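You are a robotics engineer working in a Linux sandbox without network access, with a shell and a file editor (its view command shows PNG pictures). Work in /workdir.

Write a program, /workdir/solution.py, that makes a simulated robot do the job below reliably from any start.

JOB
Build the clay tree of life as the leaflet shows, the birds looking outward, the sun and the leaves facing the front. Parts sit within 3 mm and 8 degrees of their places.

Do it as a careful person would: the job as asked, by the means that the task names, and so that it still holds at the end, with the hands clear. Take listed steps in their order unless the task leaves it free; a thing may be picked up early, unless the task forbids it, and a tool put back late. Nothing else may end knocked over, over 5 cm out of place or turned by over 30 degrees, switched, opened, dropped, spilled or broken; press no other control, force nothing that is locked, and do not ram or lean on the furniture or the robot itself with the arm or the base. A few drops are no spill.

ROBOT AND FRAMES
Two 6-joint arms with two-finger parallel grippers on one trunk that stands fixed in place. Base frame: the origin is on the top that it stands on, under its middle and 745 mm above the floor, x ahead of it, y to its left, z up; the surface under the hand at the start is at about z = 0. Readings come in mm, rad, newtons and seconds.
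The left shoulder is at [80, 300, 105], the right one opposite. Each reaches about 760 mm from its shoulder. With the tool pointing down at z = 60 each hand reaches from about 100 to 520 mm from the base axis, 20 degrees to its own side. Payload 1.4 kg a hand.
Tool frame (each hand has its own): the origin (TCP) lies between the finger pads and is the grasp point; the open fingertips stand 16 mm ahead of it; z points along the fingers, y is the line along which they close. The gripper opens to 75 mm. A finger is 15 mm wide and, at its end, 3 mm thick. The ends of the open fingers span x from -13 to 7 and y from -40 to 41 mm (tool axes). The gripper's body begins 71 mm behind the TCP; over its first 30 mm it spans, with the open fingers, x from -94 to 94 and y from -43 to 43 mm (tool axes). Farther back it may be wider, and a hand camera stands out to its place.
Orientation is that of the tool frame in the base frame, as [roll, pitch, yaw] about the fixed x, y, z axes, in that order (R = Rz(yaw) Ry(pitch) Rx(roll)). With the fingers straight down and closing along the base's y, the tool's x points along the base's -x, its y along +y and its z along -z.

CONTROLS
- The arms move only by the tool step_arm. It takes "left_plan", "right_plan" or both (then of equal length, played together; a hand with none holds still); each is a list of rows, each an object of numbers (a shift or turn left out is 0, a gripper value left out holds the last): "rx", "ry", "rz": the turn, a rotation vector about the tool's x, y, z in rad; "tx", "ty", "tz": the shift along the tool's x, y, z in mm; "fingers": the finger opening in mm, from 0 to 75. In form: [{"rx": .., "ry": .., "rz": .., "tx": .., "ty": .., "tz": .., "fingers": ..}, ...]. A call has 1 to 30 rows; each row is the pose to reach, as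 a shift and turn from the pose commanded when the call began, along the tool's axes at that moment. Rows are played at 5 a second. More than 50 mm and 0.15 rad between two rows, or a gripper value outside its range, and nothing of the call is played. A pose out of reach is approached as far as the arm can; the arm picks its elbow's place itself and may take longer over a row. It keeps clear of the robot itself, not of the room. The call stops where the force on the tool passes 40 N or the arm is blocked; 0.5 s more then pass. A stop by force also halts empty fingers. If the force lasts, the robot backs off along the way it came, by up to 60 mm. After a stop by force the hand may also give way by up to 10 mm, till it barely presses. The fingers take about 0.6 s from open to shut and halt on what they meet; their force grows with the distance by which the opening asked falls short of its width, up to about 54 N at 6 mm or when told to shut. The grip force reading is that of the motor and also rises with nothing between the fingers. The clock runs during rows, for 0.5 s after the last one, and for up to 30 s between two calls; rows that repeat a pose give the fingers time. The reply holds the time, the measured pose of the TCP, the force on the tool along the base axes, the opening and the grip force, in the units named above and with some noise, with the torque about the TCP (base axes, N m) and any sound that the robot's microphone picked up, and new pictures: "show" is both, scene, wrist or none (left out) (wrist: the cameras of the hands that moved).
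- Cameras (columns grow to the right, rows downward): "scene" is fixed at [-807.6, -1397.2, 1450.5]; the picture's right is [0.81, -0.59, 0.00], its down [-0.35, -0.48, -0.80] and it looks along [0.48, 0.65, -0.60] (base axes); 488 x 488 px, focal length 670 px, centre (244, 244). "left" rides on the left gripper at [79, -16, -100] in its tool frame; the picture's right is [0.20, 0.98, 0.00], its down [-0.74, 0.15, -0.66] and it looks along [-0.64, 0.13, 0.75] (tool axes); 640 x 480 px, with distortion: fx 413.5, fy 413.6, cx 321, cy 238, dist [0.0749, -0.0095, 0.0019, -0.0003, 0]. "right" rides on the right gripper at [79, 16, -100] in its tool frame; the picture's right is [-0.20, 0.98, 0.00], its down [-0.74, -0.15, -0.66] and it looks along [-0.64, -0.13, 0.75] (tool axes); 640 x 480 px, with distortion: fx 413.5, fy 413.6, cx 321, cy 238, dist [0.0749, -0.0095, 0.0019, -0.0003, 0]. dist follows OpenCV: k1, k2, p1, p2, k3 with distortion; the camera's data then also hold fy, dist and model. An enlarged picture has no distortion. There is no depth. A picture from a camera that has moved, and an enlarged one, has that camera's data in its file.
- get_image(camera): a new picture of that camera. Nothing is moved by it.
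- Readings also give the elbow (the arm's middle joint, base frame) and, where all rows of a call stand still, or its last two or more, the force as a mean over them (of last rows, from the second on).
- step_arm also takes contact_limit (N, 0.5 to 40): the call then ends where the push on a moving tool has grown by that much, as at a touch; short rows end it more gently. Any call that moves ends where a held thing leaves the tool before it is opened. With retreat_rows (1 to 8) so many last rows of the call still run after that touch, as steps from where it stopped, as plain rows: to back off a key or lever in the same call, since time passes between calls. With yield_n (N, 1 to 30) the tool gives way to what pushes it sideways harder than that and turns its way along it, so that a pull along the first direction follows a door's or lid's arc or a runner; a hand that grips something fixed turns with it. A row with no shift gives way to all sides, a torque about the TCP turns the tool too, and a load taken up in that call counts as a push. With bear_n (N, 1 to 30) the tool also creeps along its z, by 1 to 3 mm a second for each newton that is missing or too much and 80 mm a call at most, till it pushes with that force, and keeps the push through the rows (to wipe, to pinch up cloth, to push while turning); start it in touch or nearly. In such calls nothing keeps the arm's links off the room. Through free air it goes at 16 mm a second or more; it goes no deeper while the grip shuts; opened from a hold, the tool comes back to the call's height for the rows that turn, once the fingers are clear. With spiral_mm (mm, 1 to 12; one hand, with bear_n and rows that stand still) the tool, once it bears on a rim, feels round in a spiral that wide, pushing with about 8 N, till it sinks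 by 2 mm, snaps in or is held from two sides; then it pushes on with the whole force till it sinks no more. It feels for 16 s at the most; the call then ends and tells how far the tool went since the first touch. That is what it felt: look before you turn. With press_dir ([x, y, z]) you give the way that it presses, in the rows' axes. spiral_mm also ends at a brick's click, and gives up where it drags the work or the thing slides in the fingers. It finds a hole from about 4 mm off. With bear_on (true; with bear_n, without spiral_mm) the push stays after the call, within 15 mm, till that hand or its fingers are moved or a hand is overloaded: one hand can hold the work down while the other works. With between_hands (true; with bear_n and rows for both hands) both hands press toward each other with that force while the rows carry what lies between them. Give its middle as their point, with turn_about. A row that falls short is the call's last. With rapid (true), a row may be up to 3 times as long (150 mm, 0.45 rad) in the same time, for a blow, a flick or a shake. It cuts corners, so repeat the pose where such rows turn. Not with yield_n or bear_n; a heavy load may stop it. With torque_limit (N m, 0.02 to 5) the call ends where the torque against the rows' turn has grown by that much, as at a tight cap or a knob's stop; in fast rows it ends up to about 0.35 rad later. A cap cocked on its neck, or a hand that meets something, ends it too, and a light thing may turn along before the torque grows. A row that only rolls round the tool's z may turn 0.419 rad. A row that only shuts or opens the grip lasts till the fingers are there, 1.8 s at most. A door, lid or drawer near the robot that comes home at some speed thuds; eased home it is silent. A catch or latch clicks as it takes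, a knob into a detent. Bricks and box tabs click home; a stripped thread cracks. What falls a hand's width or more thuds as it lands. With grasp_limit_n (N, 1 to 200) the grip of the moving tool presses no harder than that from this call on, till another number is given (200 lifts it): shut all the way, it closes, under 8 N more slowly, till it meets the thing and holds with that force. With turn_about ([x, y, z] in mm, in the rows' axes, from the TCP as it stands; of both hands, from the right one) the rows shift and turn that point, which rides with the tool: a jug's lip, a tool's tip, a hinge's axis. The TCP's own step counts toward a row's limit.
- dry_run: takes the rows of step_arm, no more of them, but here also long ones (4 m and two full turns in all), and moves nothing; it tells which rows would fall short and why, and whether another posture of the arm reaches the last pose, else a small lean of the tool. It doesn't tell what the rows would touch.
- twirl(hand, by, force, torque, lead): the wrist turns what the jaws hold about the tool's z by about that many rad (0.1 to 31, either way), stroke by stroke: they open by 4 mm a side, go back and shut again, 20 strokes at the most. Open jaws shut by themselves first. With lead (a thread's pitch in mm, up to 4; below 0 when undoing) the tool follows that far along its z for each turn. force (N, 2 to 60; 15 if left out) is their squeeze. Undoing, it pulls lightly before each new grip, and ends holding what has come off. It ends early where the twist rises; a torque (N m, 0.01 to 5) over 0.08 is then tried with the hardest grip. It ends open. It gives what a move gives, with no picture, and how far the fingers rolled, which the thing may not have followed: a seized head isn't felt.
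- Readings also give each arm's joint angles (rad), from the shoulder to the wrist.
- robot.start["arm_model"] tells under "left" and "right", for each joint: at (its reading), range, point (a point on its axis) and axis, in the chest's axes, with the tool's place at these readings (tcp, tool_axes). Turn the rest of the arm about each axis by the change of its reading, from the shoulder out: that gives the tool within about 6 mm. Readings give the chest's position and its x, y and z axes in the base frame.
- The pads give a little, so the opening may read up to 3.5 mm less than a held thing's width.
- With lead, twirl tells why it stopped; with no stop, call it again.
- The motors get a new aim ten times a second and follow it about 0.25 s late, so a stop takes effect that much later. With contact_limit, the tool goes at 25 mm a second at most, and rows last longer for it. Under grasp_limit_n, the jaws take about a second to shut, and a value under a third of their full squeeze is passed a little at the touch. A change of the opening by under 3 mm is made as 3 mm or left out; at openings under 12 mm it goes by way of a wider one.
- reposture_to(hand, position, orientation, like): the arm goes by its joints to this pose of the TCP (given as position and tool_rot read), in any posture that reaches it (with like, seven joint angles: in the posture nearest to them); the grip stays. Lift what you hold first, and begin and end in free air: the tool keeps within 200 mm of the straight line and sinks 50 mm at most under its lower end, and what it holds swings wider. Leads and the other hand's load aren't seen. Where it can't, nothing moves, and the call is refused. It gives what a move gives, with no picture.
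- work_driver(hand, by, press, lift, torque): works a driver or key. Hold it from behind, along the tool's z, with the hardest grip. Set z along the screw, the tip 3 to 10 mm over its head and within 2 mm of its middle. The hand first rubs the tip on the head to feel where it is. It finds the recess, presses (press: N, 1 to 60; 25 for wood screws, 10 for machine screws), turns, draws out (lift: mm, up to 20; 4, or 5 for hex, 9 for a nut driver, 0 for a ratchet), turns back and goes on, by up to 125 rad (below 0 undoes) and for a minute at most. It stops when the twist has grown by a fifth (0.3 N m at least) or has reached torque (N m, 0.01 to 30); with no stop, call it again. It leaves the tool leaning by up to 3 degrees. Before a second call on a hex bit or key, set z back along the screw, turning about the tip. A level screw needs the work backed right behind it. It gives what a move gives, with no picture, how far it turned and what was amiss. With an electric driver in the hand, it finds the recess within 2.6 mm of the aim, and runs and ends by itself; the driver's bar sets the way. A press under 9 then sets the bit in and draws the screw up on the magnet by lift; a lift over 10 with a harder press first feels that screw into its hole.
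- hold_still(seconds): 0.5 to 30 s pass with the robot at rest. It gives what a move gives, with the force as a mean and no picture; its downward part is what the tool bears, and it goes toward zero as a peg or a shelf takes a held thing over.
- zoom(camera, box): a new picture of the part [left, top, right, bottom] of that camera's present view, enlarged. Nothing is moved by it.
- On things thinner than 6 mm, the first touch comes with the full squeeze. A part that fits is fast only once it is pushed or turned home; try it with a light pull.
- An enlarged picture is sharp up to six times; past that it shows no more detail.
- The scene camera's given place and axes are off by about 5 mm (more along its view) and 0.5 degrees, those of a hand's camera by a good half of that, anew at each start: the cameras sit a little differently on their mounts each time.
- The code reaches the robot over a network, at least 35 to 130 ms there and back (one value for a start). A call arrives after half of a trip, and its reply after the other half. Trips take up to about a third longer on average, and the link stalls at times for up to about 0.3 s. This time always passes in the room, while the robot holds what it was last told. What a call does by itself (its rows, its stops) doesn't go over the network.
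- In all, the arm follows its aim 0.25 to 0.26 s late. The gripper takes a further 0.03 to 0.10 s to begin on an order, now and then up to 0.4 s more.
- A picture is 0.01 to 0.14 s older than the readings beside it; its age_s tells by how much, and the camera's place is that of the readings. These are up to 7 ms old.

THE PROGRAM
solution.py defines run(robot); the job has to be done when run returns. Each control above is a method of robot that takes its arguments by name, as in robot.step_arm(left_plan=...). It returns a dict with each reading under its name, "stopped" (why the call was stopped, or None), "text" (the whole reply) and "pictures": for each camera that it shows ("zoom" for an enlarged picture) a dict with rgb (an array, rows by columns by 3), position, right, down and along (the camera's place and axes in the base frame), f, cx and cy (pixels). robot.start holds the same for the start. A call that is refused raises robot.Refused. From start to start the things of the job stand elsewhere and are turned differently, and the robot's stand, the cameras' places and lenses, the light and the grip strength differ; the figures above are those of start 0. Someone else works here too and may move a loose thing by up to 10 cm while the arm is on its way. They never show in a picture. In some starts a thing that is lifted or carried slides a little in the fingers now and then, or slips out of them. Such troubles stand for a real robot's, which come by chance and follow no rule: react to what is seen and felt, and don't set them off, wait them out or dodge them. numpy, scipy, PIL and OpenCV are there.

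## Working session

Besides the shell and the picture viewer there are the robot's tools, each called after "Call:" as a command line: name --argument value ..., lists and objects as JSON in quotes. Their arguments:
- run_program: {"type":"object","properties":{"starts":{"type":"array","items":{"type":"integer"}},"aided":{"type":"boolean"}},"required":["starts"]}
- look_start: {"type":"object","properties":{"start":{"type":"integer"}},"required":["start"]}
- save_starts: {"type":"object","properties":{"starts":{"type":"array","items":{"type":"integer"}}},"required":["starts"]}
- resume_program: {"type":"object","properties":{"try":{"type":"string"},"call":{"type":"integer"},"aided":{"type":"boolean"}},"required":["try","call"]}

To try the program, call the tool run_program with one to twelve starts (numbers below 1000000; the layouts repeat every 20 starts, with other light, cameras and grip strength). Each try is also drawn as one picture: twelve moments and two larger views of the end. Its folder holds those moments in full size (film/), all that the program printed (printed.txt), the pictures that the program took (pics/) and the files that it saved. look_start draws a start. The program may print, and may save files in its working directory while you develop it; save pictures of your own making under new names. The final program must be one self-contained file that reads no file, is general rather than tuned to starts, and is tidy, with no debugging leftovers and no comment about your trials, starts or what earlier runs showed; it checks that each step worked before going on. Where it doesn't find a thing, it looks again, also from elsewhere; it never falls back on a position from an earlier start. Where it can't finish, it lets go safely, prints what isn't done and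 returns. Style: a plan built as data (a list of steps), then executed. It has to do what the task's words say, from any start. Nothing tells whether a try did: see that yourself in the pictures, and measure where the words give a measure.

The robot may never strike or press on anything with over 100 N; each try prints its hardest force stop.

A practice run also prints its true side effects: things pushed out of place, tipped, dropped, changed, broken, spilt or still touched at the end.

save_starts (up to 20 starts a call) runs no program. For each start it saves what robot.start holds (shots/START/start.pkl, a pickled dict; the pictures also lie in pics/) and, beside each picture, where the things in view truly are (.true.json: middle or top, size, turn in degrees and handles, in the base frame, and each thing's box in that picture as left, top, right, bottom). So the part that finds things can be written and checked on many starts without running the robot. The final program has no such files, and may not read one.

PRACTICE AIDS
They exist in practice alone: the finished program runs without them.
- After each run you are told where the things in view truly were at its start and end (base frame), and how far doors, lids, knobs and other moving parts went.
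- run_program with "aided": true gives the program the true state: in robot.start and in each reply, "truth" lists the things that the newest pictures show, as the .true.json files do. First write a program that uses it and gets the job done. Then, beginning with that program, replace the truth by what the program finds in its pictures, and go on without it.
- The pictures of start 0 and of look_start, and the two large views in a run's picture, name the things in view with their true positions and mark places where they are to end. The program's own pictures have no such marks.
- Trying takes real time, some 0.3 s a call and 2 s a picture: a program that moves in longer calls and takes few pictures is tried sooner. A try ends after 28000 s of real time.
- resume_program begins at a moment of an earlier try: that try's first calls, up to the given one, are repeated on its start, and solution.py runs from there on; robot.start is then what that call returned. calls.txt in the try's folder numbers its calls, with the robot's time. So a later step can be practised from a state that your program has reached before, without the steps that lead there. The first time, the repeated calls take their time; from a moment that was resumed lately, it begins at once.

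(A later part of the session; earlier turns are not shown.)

```bash
cd /workdir; cat src/a_geometry.py src/b_mesh.py src/c_models.py
```

```text
from collections import Counter, namedtuple
from copy import copy
from functools import cached_property, lru_cache
from itertools import islice, product

import cv2
import numpy as np
from scipy.optimize import least_squares
from scipy.spatial import cKDTree
from scipy.spatial.distance import cdist
from scipy.spatial.transform import Rotation

# --------------------------------------------------------------------------- geometry

X, Y, Z = np.eye(3)


def length(v):
    return np.linalg.norm(v, axis=-1)


def unit(v):
    v = np.asarray(v, float)
    return v / np.maximum(length(v)[..., None], 1e-12)


def turn(vector):
    """Rotation matrix of a rotation vector, or of each of many."""
    return Rotation.from_rotvec(np.array(vector, float)).as_matrix()


def turn_vector(matrix):
    return Rotation.from_matrix(np.array(matrix)).as_rotvec()


def about(axis, degrees):
    return turn(np.multiply.outer(np.radians(degrees), axis))


def turn_onto(a, b):
    """The shortest rotation that takes direction a to direction b."""
    axis = np.cross(a, b)
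    return turn(unit(axis) * np.arctan2(length(axis), np.dot(a, b)))


def angle_between(a, b):
    return np.degrees(np.arccos(np.clip((unit(a) * unit(b)).sum(-1), -1, 1)))


def wrap(value, period):
    return (value + period / 2) % period - period / 2


def rotated(matrix, vector):
    return (matrix @ np.asarray(vector, float)[..., None])[..., 0]


def combinations(*values):
    """One array for each list of values, which together run through all their combinations."""
    return np.array(list(product(*values)), float).T


class Pose:
    """A rigid transform, or many of them: position p (mm) and rotation matrix R."""

    def __init__(self, p=(0, 0, 0), R=np.eye(3)):
        self.p, self.R = np.array(p, float), np.array(R, float)

    @classmethod
    def from_axes(cls, p, axes):
        return cls(p, Rotation.from_matrix(np.transpose(axes)).as_matrix())

    def __mul__(self, other):
        return Pose(self.p + rotated(self.R, other.p), self.R @ other.R)

    def __call__(self, points):
        points = np.asarray(points, float)
        return points @ self.R.swapaxes(-1, -2) + (self.p[:, None] if self.p.ndim == points.ndim == 2 else self.p)

    def __getitem__(self, index):
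        return Pose(self.p[index], np.broadcast_to(self.R, self.p.shape + (3,))[index])

    def inverse(self):
        back = self.R.swapaxes(-1, -2)
        return Pose(-rotated(back, self.p), back)

    def shifted(self, by):
        return Pose(self.p + by, self.R)

    def turned(self, matrix, pivot):
        return Pose(pivot + rotated(matrix, self.p - pivot), matrix @ self.R)

    def towards(self, other, shares):
        return Pose(self.p + np.multiply.outer(shares, other.p - self.p),
                    turn(np.multiply.outer(shares, turn_vector(other.R @ self.R.T))) @ self.R)

    def angle_to(self, other):
        return np.degrees(length(turn_vector(other.R @ self.R.swapaxes(-1, -2))))

    @property
    def up(self):
        return self.R[..., 2]

    @property
    def yaw(self):
        return np.degrees(np.arctan2(self.R[1, 0] - self.R[0, 1], self.R[0, 0] + self.R[1, 1]))

    @property
    def tilt(self):
        return angle_between(self.up, Z)


# --------------------------------------------------------------------------- shapes of the things

COLOURS = dict(
    orange=(175, 80, 35), pink=(190, 62, 120), yellow=(200, 155, 35), green=(62, 125, 42), lime=(135, 160, 50),
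    red=(175, 48, 48), blue=(52, 82, 175), purple=(88, 50, 130), teal=(38, 112, 125), white=(185, 183, 180),
    clay=(165, 85, 58), wood=(145, 112, 68), gold=(180, 125, 28), dark=(40, 36, 34))
COLOUR_NAMES = list(COLOURS)


def skin(rings, colour):
    """Triangles over a stack of closed rings of points; colour is one name, or one for each band."""
    rings = np.asarray(rings, float)
    count, n = rings.shape[:2]
    k, i = (a.ravel() for a in np.meshgrid(np.arange(count - 1), np.arange(n), indexing='ij'))
    a, b = k * n + i, k * n + (i + 1) % n
    names = [colour] * (count - 1) if isinstance(colour, str) else colour
    paint = np.array([COLOUR_NAMES.index(name) for name in names])[k]
    return rings.reshape(-1, 3), np.r_[np.c_[a, b, b + n], np.c_[a, b + n, a + n]], np.r_[paint, paint]


def lathe(colour, sides, profile, at=(0, 0, 0), axis=Z, phase=0, petals=0):
    """A turned body. The profile runs (radius, height[, ripple]) from the bottom over the outside to the top."""
    t = (np.arange(sides) + phase) * 2 * np.pi / sides
    rings = []
    for r, z, *ripple in profile:
        r = r + sum(ripple) * np.cos(petals * t)
        rings.append(np.c_[r * np.cos(t), r * np.sin(t), np.full(sides, z)])
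    return skin(np.array(rings) @ turn_onto(Z, axis).T + at, colour)


def slab(colour, corners, half, bevel, at=(0, 0, 0), mirror=False):
    """A convex plate that faces x, with corners (y, z) running from +y over the top, and eased edges."""
    c = np.array(corners, float)
    if mirror:
        c = np.r_[c, (c * [-1, 1])[::-1]]
    out = unit(np.roll(c, -1, 0) - c) @ [[0, -1], [1, 0]]
    mitre = out + np.roll(out, 1, 0)
    inner = c - bevel * mitre / (mitre * out).sum(1, keepdims=True)
    middle = np.tile(c.mean(0), (len(c), 1))
    layers = [(middle, -half), (inner, -half), (c, bevel - half), (c, half - bevel), (inner, half), (middle, half)]
    return skin(np.array([np.c_[np.full(len(c), x), ring] for ring, x in layers]) + at, colour)


def block(colour, layers):
    """An upright bar from layers (half length in x, half length in y, cut off the corners, height)."""
    signs = np.array([(1, 1), (1, 1), (-1, 1), (-1, 1), (-1, -1), (-1, -1), (1, -1), (1, -1)])
    cuts = np.array([(0, 1), (1, 0), (1, 0), (0, 1)] * 2)
    return skin([np.c_[signs * ([a, b] - cuts * cut), np.full(8, z)] for a, b, cut, z in layers], colour)


def hub(colour, sides, profile, hole):
    """A turned body with a square hole through it."""
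    t = np.arange(sides) * 2 * np.pi / sides
    circle = np.c_[np.cos(t), np.sin(t)]
    square = hole * circle / np.abs(circle).max(1, keepdims=True)
    layers = [(square, profile[0][1])] + [(r * circle, z) for r, z in profile] + [(square, profile[-1][1])]
    return skin([np.c_[ring, np.full(sides, z)] for ring, z in layers + layers[:1]], colour)


def branch(colour, radius, path, sides=12):
    """A round limb along a path of (y, z)."""
    path = np.c_[np.zeros(len(path)), path]
    legs = unit(np.diff(path, axis=0))
    along = unit(np.r_[legs[:1], legs[:-1] + legs[1:], legs[-1:]])
    t = np.arange(sides)[:, None] * 2 * np.pi / sides
    rings = [p + radius * (np.cos(t) * X + np.sin(t) * np.cross(a, X)) for p, a in zip(path, along)]
    return skin([np.tile(path[0], (sides, 1))] + rings + [np.tile(path[-1], (sides, 1))], colour)


def knob(colour, at, radius):
    profile = [(0, -1), (.4, -1), (1, -.25), (1, .25), (.4, 1), (0, 1)]
    return lathe(colour, 8, np.array(profile) * radius, at)


def around(count, solid, axis=Z, centre=(0, 0, 0)):
    """Copies of a solid, evenly spaced round an axis."""
    points, faces, paint = solid
    return merge([((points - centre) @ turn(axis * 2 * np.pi * k / count).T + centre, faces, paint)
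                  for k in range(count)])


def merge(solids):
    starts = np.cumsum([0] + [len(s[0]) for s in solids])
    return (np.concatenate([s[0] for s in solids]), np.concatenate([s[1] + k for s, k in zip(solids, starts)]),
            np.concatenate([s[2] for s in solids]))


def thinned(points, spacing):
    return points[np.unique(np.floor(points / spacing), axis=0, return_index=True)[1]]


class Shape:
    """A coloured triangle mesh that knows which of its edges show from a viewpoint."""

    def __init__(self, *solids):
        self.points, faces, paint = merge(solids)
        a, b, c = self.points[faces].transpose(1, 0, 2)
        normals = np.cross(b - a, c - a)
        real = np.linalg.norm(normals, axis=1) > 1e-6
        self.faces, self.paint, self.normals = faces[real], paint[real], unit(normals[real])
        _, first, same = np.unique(self.points.round(4) + 0.0, axis=0, return_index=True, return_inverse=True)
        ends = np.sort(first[same.ravel()][self.faces[:, [0, 1, 1, 2, 2, 0]].reshape(-1, 2)], axis=1)
        order = np.lexsort(ends.T)
        pair = np.flatnonzero((ends[order[:-1]] == ends[order[1:]]).all(1))
        self.edges = ends[order[pair]]
        self.sides = np.c_[order[pair], order[pair + 1]] // 3
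        left, right = self.sides.T
        self.sharp = ((self.normals[left] * self.normals[right]).sum(1) < .6) | (self.paint[left] != self.paint[right])

    def scatter(self, count):
        """Points strewn evenly over the surface, and the face of each."""
        a, b, c = self.points[self.faces].transpose(1, 0, 2)
        area = np.cumsum(length(np.cross(b - a, c - a)))
        k = np.searchsorted(area, (np.arange(count) + .5) / count * area[-1])
        u, v = np.sort(np.outer(np.arange(count), [.754878, .569840]) % 1).T[..., None]
        return a[k] * u + b[k] * (v - u) + c[k] * (1 - v), k

    @cached_property
    def cloud(self):
        """Points about 3 mm apart all over the surface."""
        return thinned(np.r_[self.points, self.scatter(30000)[0]], 3)

    def facing(self, eye):
        return ((eye - self.points[self.faces[:, 0]]) * self.normals).sum(1) > 0

    def drawn_edges(self, eye):
        front = self.facing(eye)[self.sides]
        return np.flatnonzero((front[:, 0] != front[:, 1]) | (front.all(1) & self.sharp))


RACK_TOP = 16


def hole(radius, at):
    return lathe('dark', 16, [(0, 0), (radius, 0), (radius, .05), (0, .05)], at)


def rack(radius):
    """The piece of a rack that belongs to one of its holes."""
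    return Shape(block('wood', [(0, 0, 0, 0), (15, 30, 0, 0), (15, 30, 0, RACK_TOP), (0, 0, 0, RACK_TOP)]),
                 hole(radius, RACK_TOP * Z))


def peg():
    return lathe('wood', 12, [(0, -14), (2.0, -14), (3.0, -12.5), (3.0, 0), (0, 0)])


def flower(petals, heart):
    return Shape(
        peg(), lathe('green', 16, [(0, 0), (6.8, 0), (6.8, 8.0), (9.0, 12.0), (0, 12.0)]),
        lathe(petals, 48, [(0, 12.0), (9.0, 12.0, 0.8), (16.0, 15.0, 1.4), (16.0, 23.0, 1.4), (13.0, 26.0, 1.2),
                           (5.0, 24.0, 0.4), (0, 24.0)], petals=8),
        lathe(heart, 8, [(0, 23), (5.3, 24), (5.3, 26.5), (2.2, 29.5), (0, 29.5)]))


def socket(y, z):
    body = lathe(['white'] * 6 + ['dark'] * 2, 20, [(0, -22), (9.5, -22), (12.5, -18.0), (12.5, -2.5), (10.8, 0),
                                                    (4.6, 0), (3.5, -1.1), (3.5, -16), (0, -16)], (0, y, z))
    return merge([body, knob('pink', (12.2, y, z - 11.5), 3.0), knob('pink', (-12.2, y, z - 11.5), 3.0)])


def bough(sockets, limbs, dots):
    half = [socket(y, z) for y, z in sockets] + [branch('teal', 7.8, path) for path in limbs]
    half += [knob('yellow', (x, y, z), 2.5) for y, z in dots for x in (-7.8, 7.8)]
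    return Shape(hub('teal', 24, [(15.5, 0), (18.5, 4.0), (18.5, 18.0), (15.5, 22)], 7.5), around(2, merge(half)))


def make_shapes():
    return {
        'peg rack': rack(3.5),
        'candle rack': rack(8),
        'trunk': Shape(
            block('clay', [(0, 0, 0, 0), (52.5, 65.0, 0, 0), (52.5, 65.0, 0, 22), (0, 0, 0, 22)]),
            hole(3.5, (-32.0, 40.0, 22)), hole(3.5, (-32.0, -40.0, 22)),
            lathe('teal', 24, [(0, 22), (27.5, 22), (18.0, 37.0), (16.0, 46.0), (20.0, 60), (0, 60)]),
            around(10, knob('white', (0, 17.5, 41.5), 3.0)),
            block('wood', [(7.0, 7.0, 0.7, 60), (7.0, 7.0, 0.7, 161.0), (6.2, 6.2, 0.5, 162), (0, 0, 0, 162)])),
        'long bough': bough([(56.0, 22.0), (102.0, 32.0), (148.0, 52.0)],
                            [[(17, 10.0), (46, 9.0)], [(67, 9.0), (79.0, 9.0), (89.0, 19.0)],
                             [(113, 19.0), (125.0, 19.0), (135.0, 40.0)]], [(31.0, 10.0), (79.0, 9.0), (125.0, 19.0)]),
        'short bough': bough([(50.0, 28.0), (94.0, 46.0)],
                             [[(17, 11.0), (28.0, 11.0), (38.0, 16.0)], [(61, 15.0), (72.0, 15.0), (81.0, 34.0)]],
                             [(28.0, 11.0), (72.0, 15.0)]),
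        'bead': Shape(lathe(['purple'] * 3 + ['gold'] + ['purple'] * 5, 20, [
            (10.3, 0), (15.5, 0), (14.0, 6.0), (20.5, 18.5), (20.5, 21.5), (14.0, 34.0), (15.7, 40), (10.3, 40),
            (10.3, 20), (10.3, 0)])),
        'sun': Shape(
            lathe('gold', 20, [(0, 0), (15.5, 0), (18.5, 4.0), (18.5, 17.0), (12.0, 24.0), (0, 24.0)]),
            lathe('gold', 24, [(0, -6.0), (20.0, -6.0), (20.0, 6.0), (0, 6.0)], (0, 0, 47.0), X),
            around(12, slab('orange', [(4.3, 66.0), (0, 76.0), (-4.3, 66.0)], 4.0, 0.3), X, (0, 0, 47.0)),
            *[lathe('dark', 12, [(0, -6.1), (2.0, -6.1), (2.0, -6), (0, -6)], (0, y, 50.5), X) for y in (5.5, -5.5)]),
        'holder': Shape(peg(), lathe('orange', 20, [
            (0, 0), (6.5, 0), (9.0, 3.0), (17.0, 6.0), (17.0, 9.0), (12.3, 9.0), (12.3, 22), (9.0, 22), (7.5, 20.0),
            (7.5, 9), (0, 9)])),
        'candle': Shape(lathe('white', 16, [(0, 0), (6.0, 0), (7.0, 1.0), (7.0, 69.0), (3.0, 76), (0, 76)]),
                        lathe('white', 6, [(0, 76), (0.7, 76), (0.7, 83.0), (0, 83.0)])),
        'pink flower': flower('pink', 'yellow'),
        'yellow flower': flower('yellow', 'pink'),
        'pear': Shape(peg(), lathe('lime', 16, [(0, 0), (6.0, 0), (10.5, 4.0), (12.0, 8.0), (12.0, 16.0), (6.5, 24.0),
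                                                (5.0, 29.0), (2.5, 30.0), (0, 30.0)]),
                      lathe('dark', 6, [(0, 30), (0.9, 30), (0.9, 35.0), (0, 35.0)])),
        'apple': Shape(peg(), lathe('red', 16, [(0, 0), (7.0, 0), (11.0, 3.0), (12.8, 7.0), (12.8, 19.0), (8.0, 25.0),
                                                (0, 25.0)]),
                       lathe('dark', 6, [(0, 25), (0.9, 25), (0.9, 30.0), (0, 30.0)])),
        'leaf': Shape(peg(), lathe('green', 16, [(0, 0), (7.2, 0), (6.3, 6.0), (0, 6.0)]),
                      slab('green', [(4.0, 5.0), (11.0, 16.0), (10.8, 21.0), (0.6, 38.0)], 4.5, 0.6, mirror=True),
                      around(2, slab('white', [(0.7, 8.0), (0.7, 31.0)], 0.1, 0.01, (-4.6, 0, 0), mirror=True))),
        'bird': Shape(
            peg(), lathe('yellow', 16, [(0, 0), (7.2, 0), (5.5, 9.0), (0, 9.0)]),
            lathe('blue', 16, [(0, -17.0), (4.0, -17.0), (8.5, -12.0), (10.7, -4.0), (10.0, 5.0), (6.5, 12.0),
                               (3.0, 16.0), (0, 16.0)], (0, 0, 18.0), Y),
            lathe('blue', 12, [(0, -7.5), (3.2, -7.5), (7.5, -2.2), (7.5, 2.2), (3.2, 7.5), (0, 7.5)],
                  (0, -12.5, 30.5)),
            lathe('yellow', 8, [(0, 0), (2.5, 0), (0.3, 8.0), (0, 8.0)], (0, -19.0, 30.5), -Y),
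            slab('pink', [(15.0, 16.0), (27.5, 28.0), (22.0, 35.0), (11.0, 21.0)], 3.0, 0.4),
            *[slab('white', [(11.0, 17.0), (-4.0, 19.5), (-6.5, 17.0), (-2.5, 12.0)], 0.8, 0.2, (x, 0, 0))
              for x in (10.2, -10.2)],
            *[knob('dark', (x, -15.0, 32.0), 1.3) for x in (6.8, -6.8)]),
    }


SHAPES = make_shapes()
```

```bash
cd /workdir; cat src/d_vision.py src/d_zgrid.py
```

```text
# --------------------------------------------------------------------------- seeing

PALETTE = np.array(list(COLOURS.values()), np.float32)
DARK, WHITE, WOOD = map(COLOUR_NAMES.index, ('dark', 'white', 'wood'))
UNKNOWN = -1
WHOLE = (np.zeros(3), np.inf)


def camera_of(data):
    return Pose.from_axes(data['position'], [data['right'], data['down'], data['along']])


class Picture:
    """An undistorted picture with the place of the camera that took it."""

    def __init__(self, rgb, focal, centre, camera):
        some = rgb[::4, ::4].reshape(-1, 3).astype(float)
        greys = some[(np.ptp(some, axis=1) < .22 * some.max(1)) & (some.mean(1) > 85)]
        grey = np.median(greys, 0) if len(greys) > .03 * len(some) else np.full(3, 140.)
        self.rgb = (rgb * (grey.mean() / grey)).astype(np.float32)
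        self.focal, self.centre, self.camera = np.array(focal, float), np.array(centre, float), camera
        self.size = np.array(rgb.shape[1::-1])
        self.blurred, self.hands = {}, []     # hands: the (shape, pose in the camera's frame) that hide part of the view

    @classmethod
    def of(cls, data, camera):
        rgb, focal, centre = data['rgb'], (data['f'], data.get('fy', data['f'])), (data['cx'], data['cy'])
        if 'dist' in data:
            lens = np.array([[focal[0], 0, centre[0] - .5], [0, focal[1], centre[1] - .5], [0, 0, 1]])
            maps = cv2.initUndistortRectifyMap(lens, np.array(data['dist'], float), None, lens, rgb.shape[1::-1],
                                               cv2.CV_32FC1)
            rgb = cv2.remap(rgb, *maps, cv2.INTER_CUBIC, borderMode=cv2.BORDER_REPLICATE)
        return cls(rgb, focal, centre, camera)

    def taken_from(self, camera):
        twin = copy(self)
        twin.camera = camera
        return twin

    def pixels(self, local):
        """Where points of the camera's frame show."""
        return self.centre + self.focal * local[..., :2] / np.maximum(local[..., 2:], 1)

    def project(self, points):
        return self.pixels(self.camera.inverse()(points))

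    def rays(self, uv):
        flat = (np.asarray(uv, float) - self.centre) / self.focal
        return np.concatenate([flat, np.ones_like(flat[..., :1])], -1)

    def on_level(self, uv, height):
        ray = self.rays(uv) @ self.camera.R.T
        return self.camera.p + ray * (height - self.camera.p[2]) / np.minimum(ray[..., 2:], -1e-3)

    def holds(self, uv, margin=0):
        return ((uv > margin) & (uv < self.size - margin)).all(-1)

    @cached_property
    def uncovered(self):
        """A mask of the pixels that no hand covers."""
        mask = np.ones(self.size[::-1], np.uint8)
        for shape, place in self.hands:
            corners = place(shape.points)[shape.faces]
            for triangle in self.pixels(corners[corners[..., 2].min(1) > 5]):
                cv2.fillConvexPoly(mask, triangle.astype(np.int32), 0)
        return cv2.erode(mask, np.ones((7, 7), np.uint8), borderValue=0) > 0

    def shows(self, points):
        u, v = np.clip(self.project(points), 0, self.size - 1).astype(int).T
        return self.uncovered[v, u]

    def sample(self, uv, blur):
        if blur not in self.blurred:
            self.blurred[blur] = cv2.GaussianBlur(self.rgb, (0, 0), blur)
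        return cv2.remap(self.blurred[blur], (uv - .5).astype(np.float32), None, cv2.INTER_LINEAR,
                         borderMode=cv2.BORDER_REPLICATE)


def likeness(rgb, paint):
    """How well colours agree with paints (indices that broadcast), whatever the shading: 0 to 1."""
    def split(colour):
        level = colour.mean(-1)
        chroma = (colour - level[..., None]) / (level[..., None] + 8)
        return level, chroma, np.sqrt((chroma ** 2).sum(-1)) + 1e-6

    level, chroma, strength = split(rgb)
    _, wanted, wanted_strength = split(PALETTE[paint])
    hue = (chroma * wanted).sum(-1) / (strength * wanted_strength)
    coloured = np.exp((hue - 1) / .045) * np.clip(strength / wanted_strength * 2.5 - .5, 0, 1)
    white = np.clip(2 - strength / .2, 0, 1) * np.clip(level / 30 - 1.5, 0, 1)
    dark = np.clip(3 - level / 55, 0, 1)
    return np.where(paint == DARK, dark, np.where(paint == WHITE, white, coloured))


def cast(picture, things, uv):
    """Depth and paint of the nearest of some (shape, pose) at each pixel."""
    depth, paint = np.full(len(uv), np.inf), np.full(len(uv), UNKNOWN)
    for shape, pose in things:
        seen = picture.camera.inverse() * pose
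        local = seen(shape.points)
        flat = picture.pixels(local)
        if (flat.min(0) > uv.max(0)).any() or (flat.max(0) < uv.min(0)).any():
            continue
        front = np.flatnonzero(shape.facing(seen.inverse().p) & (local[shape.faces, 2].min(1) > 5))
        corners = flat[shape.faces[front]]
        low, high = corners.min(1), corners.max(1)
        near = ((high > uv.min(0)) & (low < uv.max(0))).all(1)
        front, corners, low, high = front[near], corners[near], low[near], high[near]
        i, k = np.nonzero((uv[:, :1] >= low[:, 0]) & (uv[:, :1] <= high[:, 0])
                          & (uv[:, 1:] >= low[:, 1]) & (uv[:, 1:] <= high[:, 1]))
        d = corners[k] - uv[i, None]
        w = d[:, [1, 2, 0], 0] * d[:, [2, 0, 1], 1] - d[:, [1, 2, 0], 1] * d[:, [2, 0, 1], 0]
        inside = (w <= 0).all(1) & (w.sum(1) < -1e-9)
        i, k, w = i[inside], front[k[inside]], w[inside]
        z = w.sum(1) / (w / local[shape.faces[k], 2]).sum(1)
        np.minimum.at(depth, i, z)
        nearest = z <= depth[i]
        paint[i[nearest]] = shape.paint[k[nearest]]
    return depth, paint


class Outline:
    """Points on the edges of a shape that a picture should show, with the paint on both their sides.

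    focus is a sphere (centre in the shape's frame, radius) beyond which edges are left out.
    """

    def __init__(self, picture, shape, pose, others=(), focus=WHOLE, count=500):
        seen = picture.camera.inverse() * pose
        ends = shape.edges[shape.drawn_edges(seen.inverse().p)]
        local = seen(shape.points[ends])
        flat = picture.pixels(local)
        span = length(flat[:, 1] - flat[:, 0])
        span *= (local[..., 2].min(1) > 20) & (flat.max(1) > 0).all(1) & (flat.min(1) < picture.size).all(1)
        span *= length(np.clip(focus[0], shape.points[ends].min(1), shape.points[ends].max(1)) - focus[0]) < focus[1]
        total = np.cumsum(span)
        marks = np.arange(.5, total[-1], max(total[-1] / (2 * count), 1.5))
        k = np.searchsorted(total, marks)
        self.ends, self.share = ends[k], ((total[k] - marks) / span[k])[:, None]
        self.points = shape.points[self.ends[:, 0]] * (1 - self.share) + shape.points[self.ends[:, 1]] * self.share
        self.normal = unit(flat[k, 1] - flat[k, 0]) @ [[0, -1], [1, 0]]
        self.uv = picture.pixels(seen(self.points))
        self.paint = np.zeros((len(k), 2), int)
        self.keep(picture.holds(self.uv, 5) & (length(self.points - focus[0]) < focus[1]))
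        if not len(self.uv):
            return
        probes = self.uv + self.normal * np.array([-.02, .02, -2, 2])[:, None, None]
        depth, paint = (a.reshape(4, -1) for a in cast(picture, [(shape, pose)], probes.reshape(-1, 2)))
        z = seen(self.points)[:, 2]
        shown = depth[:2].max(0) > z - .25
        probes = self.uv + self.normal * np.array([-4, 4])[:, None, None]
        screens = [*others, *((hand, picture.camera * place) for hand, place in picture.hands)]
        shown &= cast(picture, screens, probes.reshape(-1, 2))[0].reshape(2, -1).min(0) > z - 3
        self.paint = paint[2:].T
        self.keep(shown & (self.paint.max(1) >= 0))

    def keep(self, which):
        for name in ('ends', 'share', 'points', 'normal', 'uv', 'paint'):
            setattr(self, name, getattr(self, name)[which])

    @property
    def weight(self):
        """Creases within one paint show only where the light favours them."""
        return np.where(self.paint[:, 0] == self.paint[:, 1], .3, 1)

    def agreement(self, before, after):
        """How well the colours on the two sides of candidate edges suit each point."""
        paint = self.paint[:, None]
        like = [likeness(rgb, paint.max(2) * (paint[..., k] < 0) + paint[..., k] * (paint[..., k] >= 0))
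                for k, rgb in enumerate((before, after))]
        plain = np.isin(paint.max(2), (WHITE, DARK))
        like = [np.where(paint[..., k] >= 0, .05 + .95 * a, 1 - np.where(plain, 0, .7) * a) for k, a in enumerate(like)]
        return like[0] * like[1]


def contrast(a, b):
    return np.sqrt(((a - b) ** 2).sum(-1)) / (a.mean(-1) + b.mean(-1) + 60)


def best_shift(picture, outline, reach):
    """The shift in the picture, within reach pixels, that lays an outline best on what is there."""
    step = max(reach / 14, 1.0)
    u, v = np.meshgrid(*[np.arange(-reach, reach + .1, step)] * 2)
    shifts = np.c_[u.ravel(), v.ravel()]
    outline.keep(slice(None, None, len(outline.uv) // 160 + 1))
    gap = outline.normal[:, None] * (1 + step)
    before, after = (picture.sample(outline.uv[:, None] + shifts + side * gap, round(step * .5, 1)) for side in (-1, 1))
    score = outline.weight @ (np.tanh(contrast(before, after) / .12) * outline.agreement(before, after))
    return shifts[np.argmax(score * (1 - .1 * (shifts ** 2).sum(1) / reach ** 2))]


def find_edges(picture, outline, reach):
    """For each point of an outline: how far along its normal the edge is, and how surely."""
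    steps = np.arange(-int(reach) - 4, int(reach) + 5)
    line = outline.uv[:, None] + outline.normal[:, None] * steps[:, None]
    along = (outline.normal @ [[0, 1], [-1, 0]])[:, None]
    rgb = sum(picture.sample(line + k * along, .7) for k in (-1, 0, 1)) / 3
    slope = np.sqrt(((rgb[:, 2:] - rgb[:, :-2]) ** 2).sum(-1))[:, 1:-1]
    left, middle, right = slope[:, :-2], slope[:, 1:-1], slope[:, 2:]
    before, after = rgb[:, :-6], rgb[:, 6:]
    strength = np.tanh(contrast(rgb[:, 1:-5], rgb[:, 5:-1]) / .09) * outline.agreement(before, after)
    strength *= (middle >= left) & (middle > right) & picture.holds(line[:, 3:-3], 3)
    offset = steps[3:-3] + .5 * (left - right) / np.minimum(left - 2 * middle + right, -1e-6)
    best = (np.arange(len(rgb)), np.argmax(strength * np.exp(-.5 * (steps[3:-3] / reach) ** 2), 1))
    return np.clip(offset[best], -reach - 1, reach + 1), strength[best] * outline.weight


def edge_slopes(picture, outline, pose, pivot):
    """How the points of an outline move along their normals as the thing shifts, and turns about a point of it."""
    local = picture.camera.inverse()(pose(outline.points))
    n = outline.normal * picture.focal / local[:, 2:]
    push = np.c_[n, -(n * local[:, :2]).sum(1) / local[:, 2]] @ picture.camera.R.T
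    return np.c_[push, np.cross((outline.points - pivot) @ pose.R.T, push)]


class Fit:
    """The pose in which a shape agrees best with some pictures.

    spread holds the doubt about the guess: mm along, then degrees about, the world's axes.
    score tells what share of the outline was found where it belongs; count, how many points were in view.
    """

    def __init__(self, pictures, shape, guess, spread, others=(), search=4.0, focus=WHOLE):
        self.pose, self.score, self.count, self.scores = guess, 0.0, 0, np.zeros(len(pictures))
        prior, pivot = np.diag(1 / np.r_[spread[:3], np.radians(spread[3:])] ** 2), focus[0]

        def outlines():
            return [Outline(picture, shape, self.pose, others, focus) for picture in pictures]

        if search:
            self.shift_into_place(pictures, outlines(), search, prior[:3, :3])
        for reach in (9, 6, 4, 3, 2):
            used = [(k, p, o) for k, (p, o) in enumerate(zip(pictures, outlines())) if len(o.uv) > 8]
            if not used:
                return
            offset, sure = np.concatenate([find_edges(p, o, reach) for _, p, o in used], axis=1)
            slopes = np.concatenate([edge_slopes(p, o, self.pose, pivot) for _, p, o in used])
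            share = np.concatenate([np.full(len(o.uv), min(1, 60 / len(o.uv))) for *_, o in used])
            drift = np.r_[self.pose(pivot) - guess(pivot), turn_vector(self.pose.R @ guess.R.T)]
            step = np.zeros(6)
            for scale in reach * np.array([.6, .4, .3, .25, .25]):
                weighted = slopes.T * sure * share / (scale + (offset - slopes @ step) ** 2 / scale) ** 2
                step = np.linalg.solve(weighted @ slopes + prior, weighted @ offset - prior @ drift)
            self.pose = self.pose.turned(turn(step[3:]), self.pose(pivot)).shifted(step[:3])
        found = np.minimum(sure * 2, 1) * np.exp(-.5 * ((offset - slopes @ step) / 1.2) ** 2)
        possible = np.minimum(np.concatenate([o.weight for *_, o in used]) * 2, 1)
        source = np.concatenate([np.full(len(o.uv), k) for k, _, o in used])
        self.scores = np.bincount(source, found, len(pictures)) / (np.bincount(source, possible, len(pictures)) + 3)
        self.score, self.count = found.sum() / (possible.sum() + 3), len(sure)

    def shift_into_place(self, pictures, outlines, search, prior):
        information, pull = prior.copy(), np.zeros(3)
        for picture, outline in zip(pictures, outlines):
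            if len(outline.uv) > 8:
                middle = picture.camera.inverse()(self.pose(outline.points.mean(0)))
                scale = picture.focal[0] / middle[2]
                slopes = np.c_[np.eye(2), -middle[:2] / middle[2]] @ picture.camera.R.T
                information += 4 * slopes.T @ slopes
                pull += 4 * slopes.T @ best_shift(picture, outline, search * scale) / scale
        self.pose = self.pose.shifted(np.linalg.solve(information, pull))


# --------------------------------------------------------------------------- the mat's grid as a ruler

GRID = 20.0


def grid_lines(picture):
    """Points on thin dark lines over plain grey, with the direction of the line at each."""
    soft = cv2.GaussianBlur(picture.rgb, (0, 0), 1.2)
    level = cv2.GaussianBlur(np.log(picture.rgb.mean(2) + 5), (0, 0), 1.5)
    gx, gy = (cv2.Sobel(level, cv2.CV_32F, *order) / 8 for order in ((1, 0), (0, 1)))
    xx, yy, xy = (cv2.Sobel(level, cv2.CV_32F, *order) / 4 for order in ((2, 0), (0, 2), (1, 1)))
    plain = (np.ptp(soft, axis=2) < .24 * soft.max(2)) & (soft.mean(2) > 65) & (np.hypot(gx, gy) < .035)
    plain = cv2.erode(plain.astype(np.uint8), np.ones((9, 9), np.uint8), borderValue=0) > 0
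    bend = np.maximum((xx + yy) / 2 + np.hypot((xx - yy) / 2, xy), 1e-6)
    angle = .5 * np.arctan2(*(cv2.GaussianBlur(a * bend, (0, 0), 3) for a in (2 * xy, xx - yy)))
    normal = np.dstack([np.cos(angle), np.sin(angle)])
    step = -normal * ((gx * normal[..., 0] + gy * normal[..., 1]) / bend)[..., None]
    v, u = np.nonzero(plain & (bend > .003) & (np.abs(xx + yy - bend) < .35 * bend) & (np.abs(step).max(2) < .5))
    return np.c_[u, v] + step[v, u] + .5, normal[v, u] @ [[0, 1], [-1, 0]]


def camera_over_grid(picture, tolerance):
    """The camera's pose over the grid, its x and y only to within a square; None if too little grid shows.

    tolerance is the angle (rad) by which the pose that the picture came with may be wrong.
    """
    uv, along = grid_lines(picture)
    rays = picture.rays(uv)
    low = (unit(rays) @ picture.camera.R.T)[:, 2] < -.3
    if low.sum() < 500:
        return None
    rays, planes = rays[low], unit(np.cross(rays, picture.rays(uv + along))[low])
    each, R = np.arange(len(rays)), picture.camera.R
    normals = planes @ R.T
    R = turn(-Z * np.angle(np.exp(4j * np.arctan2(normals[:, 1], normals[:, 0])).sum()) / 4) @ R
    for scale in np.geomspace(tolerance, .015, 15):
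        normals = planes @ R.T
        runs = np.abs(normals[:, :2]).argmin(1)
        error, slopes = normals[each, runs], np.cross(normals, np.eye(3)[runs])
        weighted = slopes.T * np.exp(-.5 * (error / scale) ** 2)
        R = turn(-np.linalg.solve(weighted @ slopes + 1e-3 * np.eye(3), weighted @ error)) @ R
    straight = (np.abs(error) < .04) & ((rays @ R.T)[:, 2] < -.2)
    rays, across, each = rays[straight], 1 - runs[straight], np.arange(straight.sum())

    def reach():
        directions = rays @ R.T
        return directions / -directions[:, 2:]

    heights = picture.camera.p[2] * np.exp(np.arange(-1.5, 1.5, .002 / tolerance) * tolerance)
    waves = np.exp(2j * np.pi / GRID * np.outer(heights, reach()[each, across])) @ np.eye(2)[across]
    best = np.abs(waves).sum(1).argmax()
    place = np.r_[-np.angle(waves[best]) * GRID / (2 * np.pi), heights[best]]
    for scale in np.geomspace(2, .3, 15):
        arms = reach() * place[2]
        error = wrap((place + arms)[each, across], GRID)
        slopes = np.c_[np.eye(2)[across], arms[each, across] / place[2]]
        slopes = np.c_[slopes, np.cross(arms, slopes)]
        weight = np.exp(-.5 * (error / scale) ** 2)
        step = -np.linalg.solve((slopes.T * weight) @ slopes + 1e-6 * np.eye(6), (slopes.T * weight) @ error)
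        place, R = place + step[:3], turn(step[3:]) @ R
    if weight.sum() < 500 or weight.mean() < .45 or (weight @ np.eye(2)[across]).min() < 100:
        return None
    return Pose(place, R)
```

```bash
cd /workdir; cat src/e_arm.py
```

```text
# --------------------------------------------------------------------------- the arms

JOINTS = [0, 1, 3, 4, 5, 6]                                   # the third reading is of a fixed joint
FRICTION = np.array([6.5, 3.5, 17.5, 13, 11.5, 12]) * 1e-3    # rad by which each joint trails its command,
LOAD_FRICTION = np.array([0, 2.1, 0, 0, 0, 0]) * 1e-3         # and more for each N m that it bears
BACKLASH = np.array([1.5, .5, .2, .3, .8, .4]) * 1e-3         # rad by which each link trails its motor
SAG = np.array([0, 1.2, 1, 10, 10, 0]) * 1e-3                 # rad by which each link gives to 1 N m
MASSES = np.array([1.4, 1.0, .45, .4, .8])
JOINT_MARGIN = .06
OPEN = 75.0


class Setback(Exception):
    """A step went wrong in a way that a new attempt may mend."""


def hand_turn(yaw, pitch, roll=0):
    """The tool pointing down, then leaning by pitch with its fingertips toward yaw, and sideways by roll."""
    return about(Z, yaw) @ about(-Y, pitch) @ about(X, roll + 0 * yaw) @ np.diag([-1., 1, -1])


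# A finger's sections: the place along the tool's z, where it begins and ends along x, and its thickness.
FINGER = np.array([(-60, -94, 7, 23), (-47, -94, 7, 20), (-33, -50, 7, 14.9), (-15, -29.2, 7, 7.2), (1, -18.2, 7, 4),
                   (15.5, -5.3, 5.4, 2.9)])


@lru_cache(None)
def hand_shape(gap, side):
    """The gripper as a camera sees it."""
    def finger(sign):
        rings = [[(x, sign * (gap / 2 + y), z) for x, y in [(front, 0), (front, thick), (back, thick), (back, 0)][::sign]]
                 for z, back, front, thick in FINGER]
        return skin([[np.mean(rings[0], 0)] * 4] + rings + [[np.mean(rings[-1], 0)] * 4], 'dark')

    rails, faces, paint = block('dark', [(0, 0, 0, -84), (52, 45, 0, -84), (52, 45, 0, -58), (0, 0, 0, -58)])
    return Shape(finger(1), finger(-1), (rails - 43 * X, faces, paint),
                 lathe('dark', 8, [(0, -240), (34, -240), (34, -84), (0, -84)], -44 * X),
                 knob('dark', (88, -18 * side, -110), 19))


@lru_cache(None)
def hand_spheres(gap, side):
    """Spheres (x, y, z, radius) that fill the gripper and its camera."""
    spheres = []
    for z in (14.5, 10.5, 6, 1, -5, -12, -20, -29, -39, -51):
        back, front, thick = (np.interp(z, FINGER[:, 0], column) for column in FINGER.T[1:])
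        row = np.linspace(back + thick / 2, front - thick / 2, int((front - back) / max(thick, 5)) + 2)
        spheres += [(x, sign * (gap + thick) / 2, z, thick / 2) for x in row for sign in (1, -1)]
    spheres += [(x, y, -71, 13) for x in (-84, -64, -44, -24, -4) for y in (-34, -17, 0, 17, 34)]
    spheres += [(-44, 0, z, 30) for z in (-100, -125, -150)] + [(-80, 0, -95, 18), (86, -17 * side, -108, 20)]
    spheres += [(x, -side * (x + 44) / 7.6, -114, 7) for x in (-5, 10, 25, 40, 55)]
    return np.array(spheres)


class Chain:
    """An arm's kinematics as the robot tells them, for many postures at once."""

    def __init__(self, model, chest):
        self.rest = np.array(model['at'])[JOINTS]
        self.low, self.high = np.array(model['range'])[JOINTS].T
        self.pivots = chest(np.array(model['point'])[JOINTS])
        self.axes = unit(np.array(model['axis'])[JOINTS]) @ chest.R.T
        self.tool = chest * Pose.from_axes(model['tcp'], model['tool_axes'])
        self.cross = np.cross(np.eye(3), self.axes[:, None])

    def forward(self, q):
        """The tool's pose, and a point on each joint's axis with that axis."""
        change = (np.asarray(q) - self.rest)[..., None, None]
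        turns = np.eye(3) + np.sin(change) * self.cross + (1 - np.cos(change)) * (self.cross @ self.cross)
        link, pivots, axes = Pose(np.zeros(np.shape(q)[:-1] + (3,))), [], []
        for j, (pivot, axis) in enumerate(zip(self.pivots, self.axes)):
            link = link * Pose(pivot - turns[..., j, :, :] @ pivot, turns[..., j, :, :])
            pivots.append(link.p + link.R @ pivot)
            axes.append(link.R @ axis)
        return link * self.tool, np.stack(pivots, -2), np.stack(axes, -2)

    def load(self, q):
        """The torque of the arm's own weight at each joint, N m."""
        tool, pivots, axes = self.forward(q)
        centres = np.concatenate([(pivots[..., 1:4, :] + pivots[..., 2:5, :]) / 2, pivots[..., 4:5, :],
                                  tool([-30, 0, -110])[..., None, :]], -2)
        borne = np.triu(np.ones((6, 5)), -1) * MASSES
        moment = borne @ centres - borne.sum(1)[:, None] * pivots
        return 9.81e-3 * (np.cross(moment, -Z) * axes).sum(-1)

    def solve(self, goal, near=None, margin=0.0):
        """Joint angles for tool poses, and by how much each is missed (mm, or 1/200 rad)."""
        if near is None:
            towards = goal.p - 130 * goal.up - self.pivots[0]
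            swing = np.arctan2(towards[..., 1], towards[..., 0])
            twist = np.arctan2(-goal.R[..., 0, 1], goal.R[..., 1, 1])
            near = self.rest + np.multiply.outer(swing, np.eye(6)[0] * self.axes[0, 2]) + np.multiply.outer(
                wrap(twist - swing, 2 * np.pi), np.eye(6)[5] * self.axes[5, 2])
        q = np.clip(near + 0 * goal.p[..., :1], self.low + margin, self.high - margin)
        for damping in (900, 400, 100, 25, 25, 9, 9, 4, 4, 1, 1, 1, 1, 1):
            tool, pivots, axes = self.forward(q)
            error = np.concatenate([goal.p - tool.p, 200 * turn_vector(goal.R @ tool.R.swapaxes(-1, -2))], -1)
            if length(error).max() < .002:
                break
            slopes = np.concatenate([np.cross(axes, tool.p[..., None, :] - pivots), 200 * axes], -1)
            normal = slopes @ slopes.swapaxes(-1, -2) + damping * np.eye(6)
            step = np.linalg.solve(normal, slopes @ error[..., None])[..., 0]
            step /= np.maximum(np.abs(step).max(-1, keepdims=True) / .5, 1)
            q = np.clip(q + step, self.low + margin, self.high - margin)
        return q, length(error)


class Calibration:
    """Where links and hand camera truly are, in the frame of the mat's grid, for given motor angles."""

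    SPREAD = np.r_[[.03] * 6, [.4] * 3, [.006] * 3, [.001, .0005, .001, .003, .003, .001], [15] * 3, .02, .02, .5]

    def __init__(self, chain, mount):
        self.chain, self.told_mount, self.seen_mount, self.samples = chain, mount, mount, []
        self.use(np.zeros(len(self.SPREAD)))

    def use(self, values):
        self.values = values
        self.offsets, shift, twist, sag, place, lean = np.split(values * self.SPREAD, [6, 9, 12, 18, 21])
        self.sag = SAG + sag
        self.mount = Pose(shift, turn(twist)) * self.seen_mount
        self.base = Pose(place).turned(turn(lean), self.chain.tool.p)

    def links(self, motors, play):
        return motors + self.offsets + self.sag * self.chain.load(motors) - BACKLASH * play

    def motors(self, links, play):
        return links - self.offsets - self.sag * self.chain.load(links - self.offsets) + BACKLASH * play

    def camera(self, motors, play):
        return self.base * self.chain.forward(self.links(motors, play))[0] * self.mount

    def errors(self):
        motors, play, places, turns = (np.array(column) for column in zip(*self.samples))
        camera = self.camera(motors, play)
        shift = places - camera.p
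        return np.c_[wrap(shift[:, :2], GRID), shift[:, 2], turn_vector(turns @ camera.R.swapaxes(-1, -2))]

    def fit(self, across=1.0):
        def misfit(values):
            self.use(values)
            return np.r_[(self.errors() * [across / .7, across / .7, 1 / .7, 330, 330, 330]).ravel(), values]

        self.use(least_squares(misfit, self.values, loss='soft_l1', max_nfev=15).x)

    def slide(self, by):
        self.use(self.values + np.r_[np.zeros(18), by, np.zeros(4)] / self.SPREAD)

    def find_mount(self, pictures, side):
        """Where the camera sits on the hand, from where the open fingertips show in its pictures."""
        pictures = [Picture(p.rgb, p.focal, p.centre, self.told_mount) for p in pictures]
        fingers = Fit(pictures, hand_shape(OPEN, side), Pose(), (3, 3, 3, .2, .2, .2), search=9, focus=(np.zeros(3), 50))
        self.seen_mount = fingers.pose.inverse() * self.told_mount

    def first_fit(self):
        """The grid tells places only to within a square: fit heights and turns first, then find its phase."""
        self.fit(across=0)
        self.slide(np.angle(np.exp(2j * np.pi * self.errors()[:, :2] / GRID).sum(0)) * GRID / (2 * np.pi))
        self.fit()


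class Arm:
    """One arm with its gripper and camera. Postures are true link angles, poses are in the mat's frame."""

    def __init__(self, robot, side):
        self.robot, self.side, self.sign, start = robot, side, 1 if side == 'left' else -1, robot.start
        self.chain = Chain(start['arm_model'][side], Pose.from_axes(start['chest position'], start['chest axes']))
        self.motors, self.play, self.bias = self.chain.rest, np.zeros(6), np.zeros(6)
        self.read(start)
        self.command = self.told
        self.lens = start['pictures'][side]
        self.calibration = Calibration(self.chain, self.told.inverse() * camera_of(self.lens))
        self.held = None

    def read(self, reply):
        self.reply, self.gap = reply, reply[f'{self.side}_finger_gap']
        self.told = Pose(reply[f'{self.side}_position'],
                         Rotation.from_euler('xyz', reply[f'{self.side}_tool_rot']).as_matrix())
        self.motors = self.chain.solve(self.told, np.array(reply[f'{self.side}_joint angles'])[JOINTS])[0]

    @property
    def posture(self):
        return self.calibration.links(self.motors, self.play)

    @property
    def pose(self):
        return self.tool_at(self.posture)

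    def tool_at(self, posture):
        return self.calibration.base * self.chain.forward(posture)[0]

    def solve(self, goal, near=None, margin=JOINT_MARGIN):
        return self.chain.solve(self.calibration.base.inverse() * goal, near, margin)

    def between(self, a, b):
        """Postures from a to b, a brisk row apart."""
        path = self.tool_at(np.linspace(a, b, 5))
        count = max(length(np.diff(path.p, axis=0)).sum() / 22, np.abs(b - a).max() / .08, 1)
        return np.linspace(a, b, int(np.ceil(count)) + 1)[1:]

    def anchor(self):
        """Command a pose outright, so that later rows count from a pose that is known."""
        self.command = self.told
        self.read(self.robot.reposture_to(
            hand=self.side, position=self.command.p.tolist(), like=list(self.reply[f'{self.side}_joint angles']),
            orientation=Rotation.from_matrix(self.command.R).as_euler('xyz').tolist()))

    def send(self, poses, fingers=None, **options):
        """One call of rows to poses in the robot's own frame."""
        steps = self.command.inverse() * poses
        rows = [dict(zip(('tx', 'ty', 'tz', 'rx', 'ry', 'rz'), row))
                for row in np.c_[steps.p, turn_vector(steps.R)].tolist()]
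        if fingers is not None:
            rows = [dict(row, fingers=float(fingers)) for row in rows]
        self.read(self.robot.step_arm(**{f'{self.side}_plan': rows}, **options))
        self.command = poses[-1]
        if self.reply['stopped']:
            self.command = self.told
            raise Setback(f"the {self.side} arm stopped: {self.reply['stopped']}")
        if any(words in self.reply['text'] for words in ('out of reach', "robot's body")):
            self.command = self.told
            raise Setback(f'the {self.side} arm fell short of its aim')

    def run_through(self, commands, fingers=None):
        """Command motor angles row by row, with more rows where a step would be too long."""
        commands = np.vstack([self.chain.solve(self.command, self.motors)[0], commands])
        commands = np.clip(commands, self.chain.low + .003, self.chain.high - .003)
        poses = self.chain.forward(commands)[0]
        parts = np.ceil(np.maximum(length(np.diff(poses.p, axis=0)) / 46, poses[:-1].angle_to(poses[1:]) / 8) + 1e-9)
        rows = np.vstack([np.linspace(a, b, int(n) + 1)[1:] for a, b, n in zip(commands, commands[1:], parts)])
        for chunk in np.array_split(rows, -(-len(rows) // 30)):
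            self.send(self.chain.forward(chunk)[0], fingers)

    def friction(self):
        return FRICTION + LOAD_FRICTION * np.abs(self.chain.load(self.motors))

    def plays_along(self, postures):
        """Which side of its backlash each joint is on at each of some postures, passed one after the other."""
        plays, last = [self.play], self.posture
        for posture in postures:
            moved = np.abs(posture - last) > 6e-4
            plays.append(np.where(moved, np.sign(posture - last), plays[-1]))
            last = np.where(moved, posture, last)
        return np.array(plays[1:])

    def sweep(self, postures, fingers=None):
        """A brisk move through postures, the commands leading by what friction will hold back."""
        plays = self.plays_along(postures)
        aims = self.calibration.motors(postures, plays) + self.bias
        lead = plays * self.friction()
        self.run_through(np.vstack([aims + lead, aims[-1] + lead[-1], aims[-1] + lead[-1], aims[-1]]), fingers)
        self.play = plays[-1]

    def inch(self, goal, pace=2.5, learn=True):
        """A slow straight move in small surges, which keep the joints from sticking; returns how far it is off."""
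        start = self.pose
        count = int(np.ceil(max(length(goal.p - start.p), 2 * start.angle_to(goal)) / (4 * pace) + 1e-9))
        postures, miss = self.solve(start.towards(goal, np.arange(1, count + 1) / count), self.posture, 0)
        if miss.max() > 2:
            raise Setback(f'the {self.side} arm cannot reach that far')
        plays = self.plays_along(postures)
        aims = self.calibration.motors(postures, plays)
        surge = np.where(plays == 0, 1, plays) * self.friction()
        beats = [(aim, push * 1.25) for aim, push in zip(aims, surge)] + [(aims[-1], surge[-1] * k) for k in (1.25, 1.1)]
        rows = [aim + sign * push for aim, push in beats for sign in (1, 1, -1, -1)]
        self.run_through(np.array(rows + [aims[-1]]) + self.bias)
        self.play = plays[-1]
        if learn:
            self.bias = np.clip(self.bias + .45 * (aims[-1] - self.motors), -.04, .04)
        return self.pose.p - goal.p

    def settle(self, goal, within=1.0, pace=2.5):
        """Go straight to a pose in free air and stay at it."""
        for _ in range(4):
            if length(self.inch(goal, pace)) < within:
                return

    def set_fingers(self, opening, **options):
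        self.send(Pose([self.command.p] * 3, [self.command.R] * 3), opening, **options)

    def placed(self, data):
        """A picture of this hand's camera, at the camera's true place."""
        told = camera_of(data) * self.calibration.told_mount.inverse()
        self.motors = self.chain.solve(told, self.motors)[0]
        picture = Picture.of(data, self.calibration.camera(self.motors, self.play))
        picture.hands = [(hand_shape(round(self.gap), self.sign), self.calibration.mount.inverse())]
        return picture

    def look(self):
        return self.placed(self.robot.get_image(camera=self.side)['pictures'][self.side])

    def look_at(self, points, most=4.0):
        """An enlarged picture of the part of the view that holds some points."""
        lens, size = self.lens, np.array(self.lens['rgb'].shape[1::-1])
        local = (self.pose * self.calibration.mount).inverse()(points)
        uv = [lens['cx'], lens['cy']] + lens['f'] * local[:, :2] / np.maximum(local[:, 2:], 1)
        span = size * np.clip((np.ptp(uv, axis=0) / size).max(), 1 / most, .98)
        corner = np.clip((uv.min(0) + uv.max(0) - span) / 2, 0, size - span)
        box = np.r_[corner, corner + span].astype(int).tolist()
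        return self.placed(self.robot.zoom(camera=self.side, box=box)['pictures']['zoom'])
```

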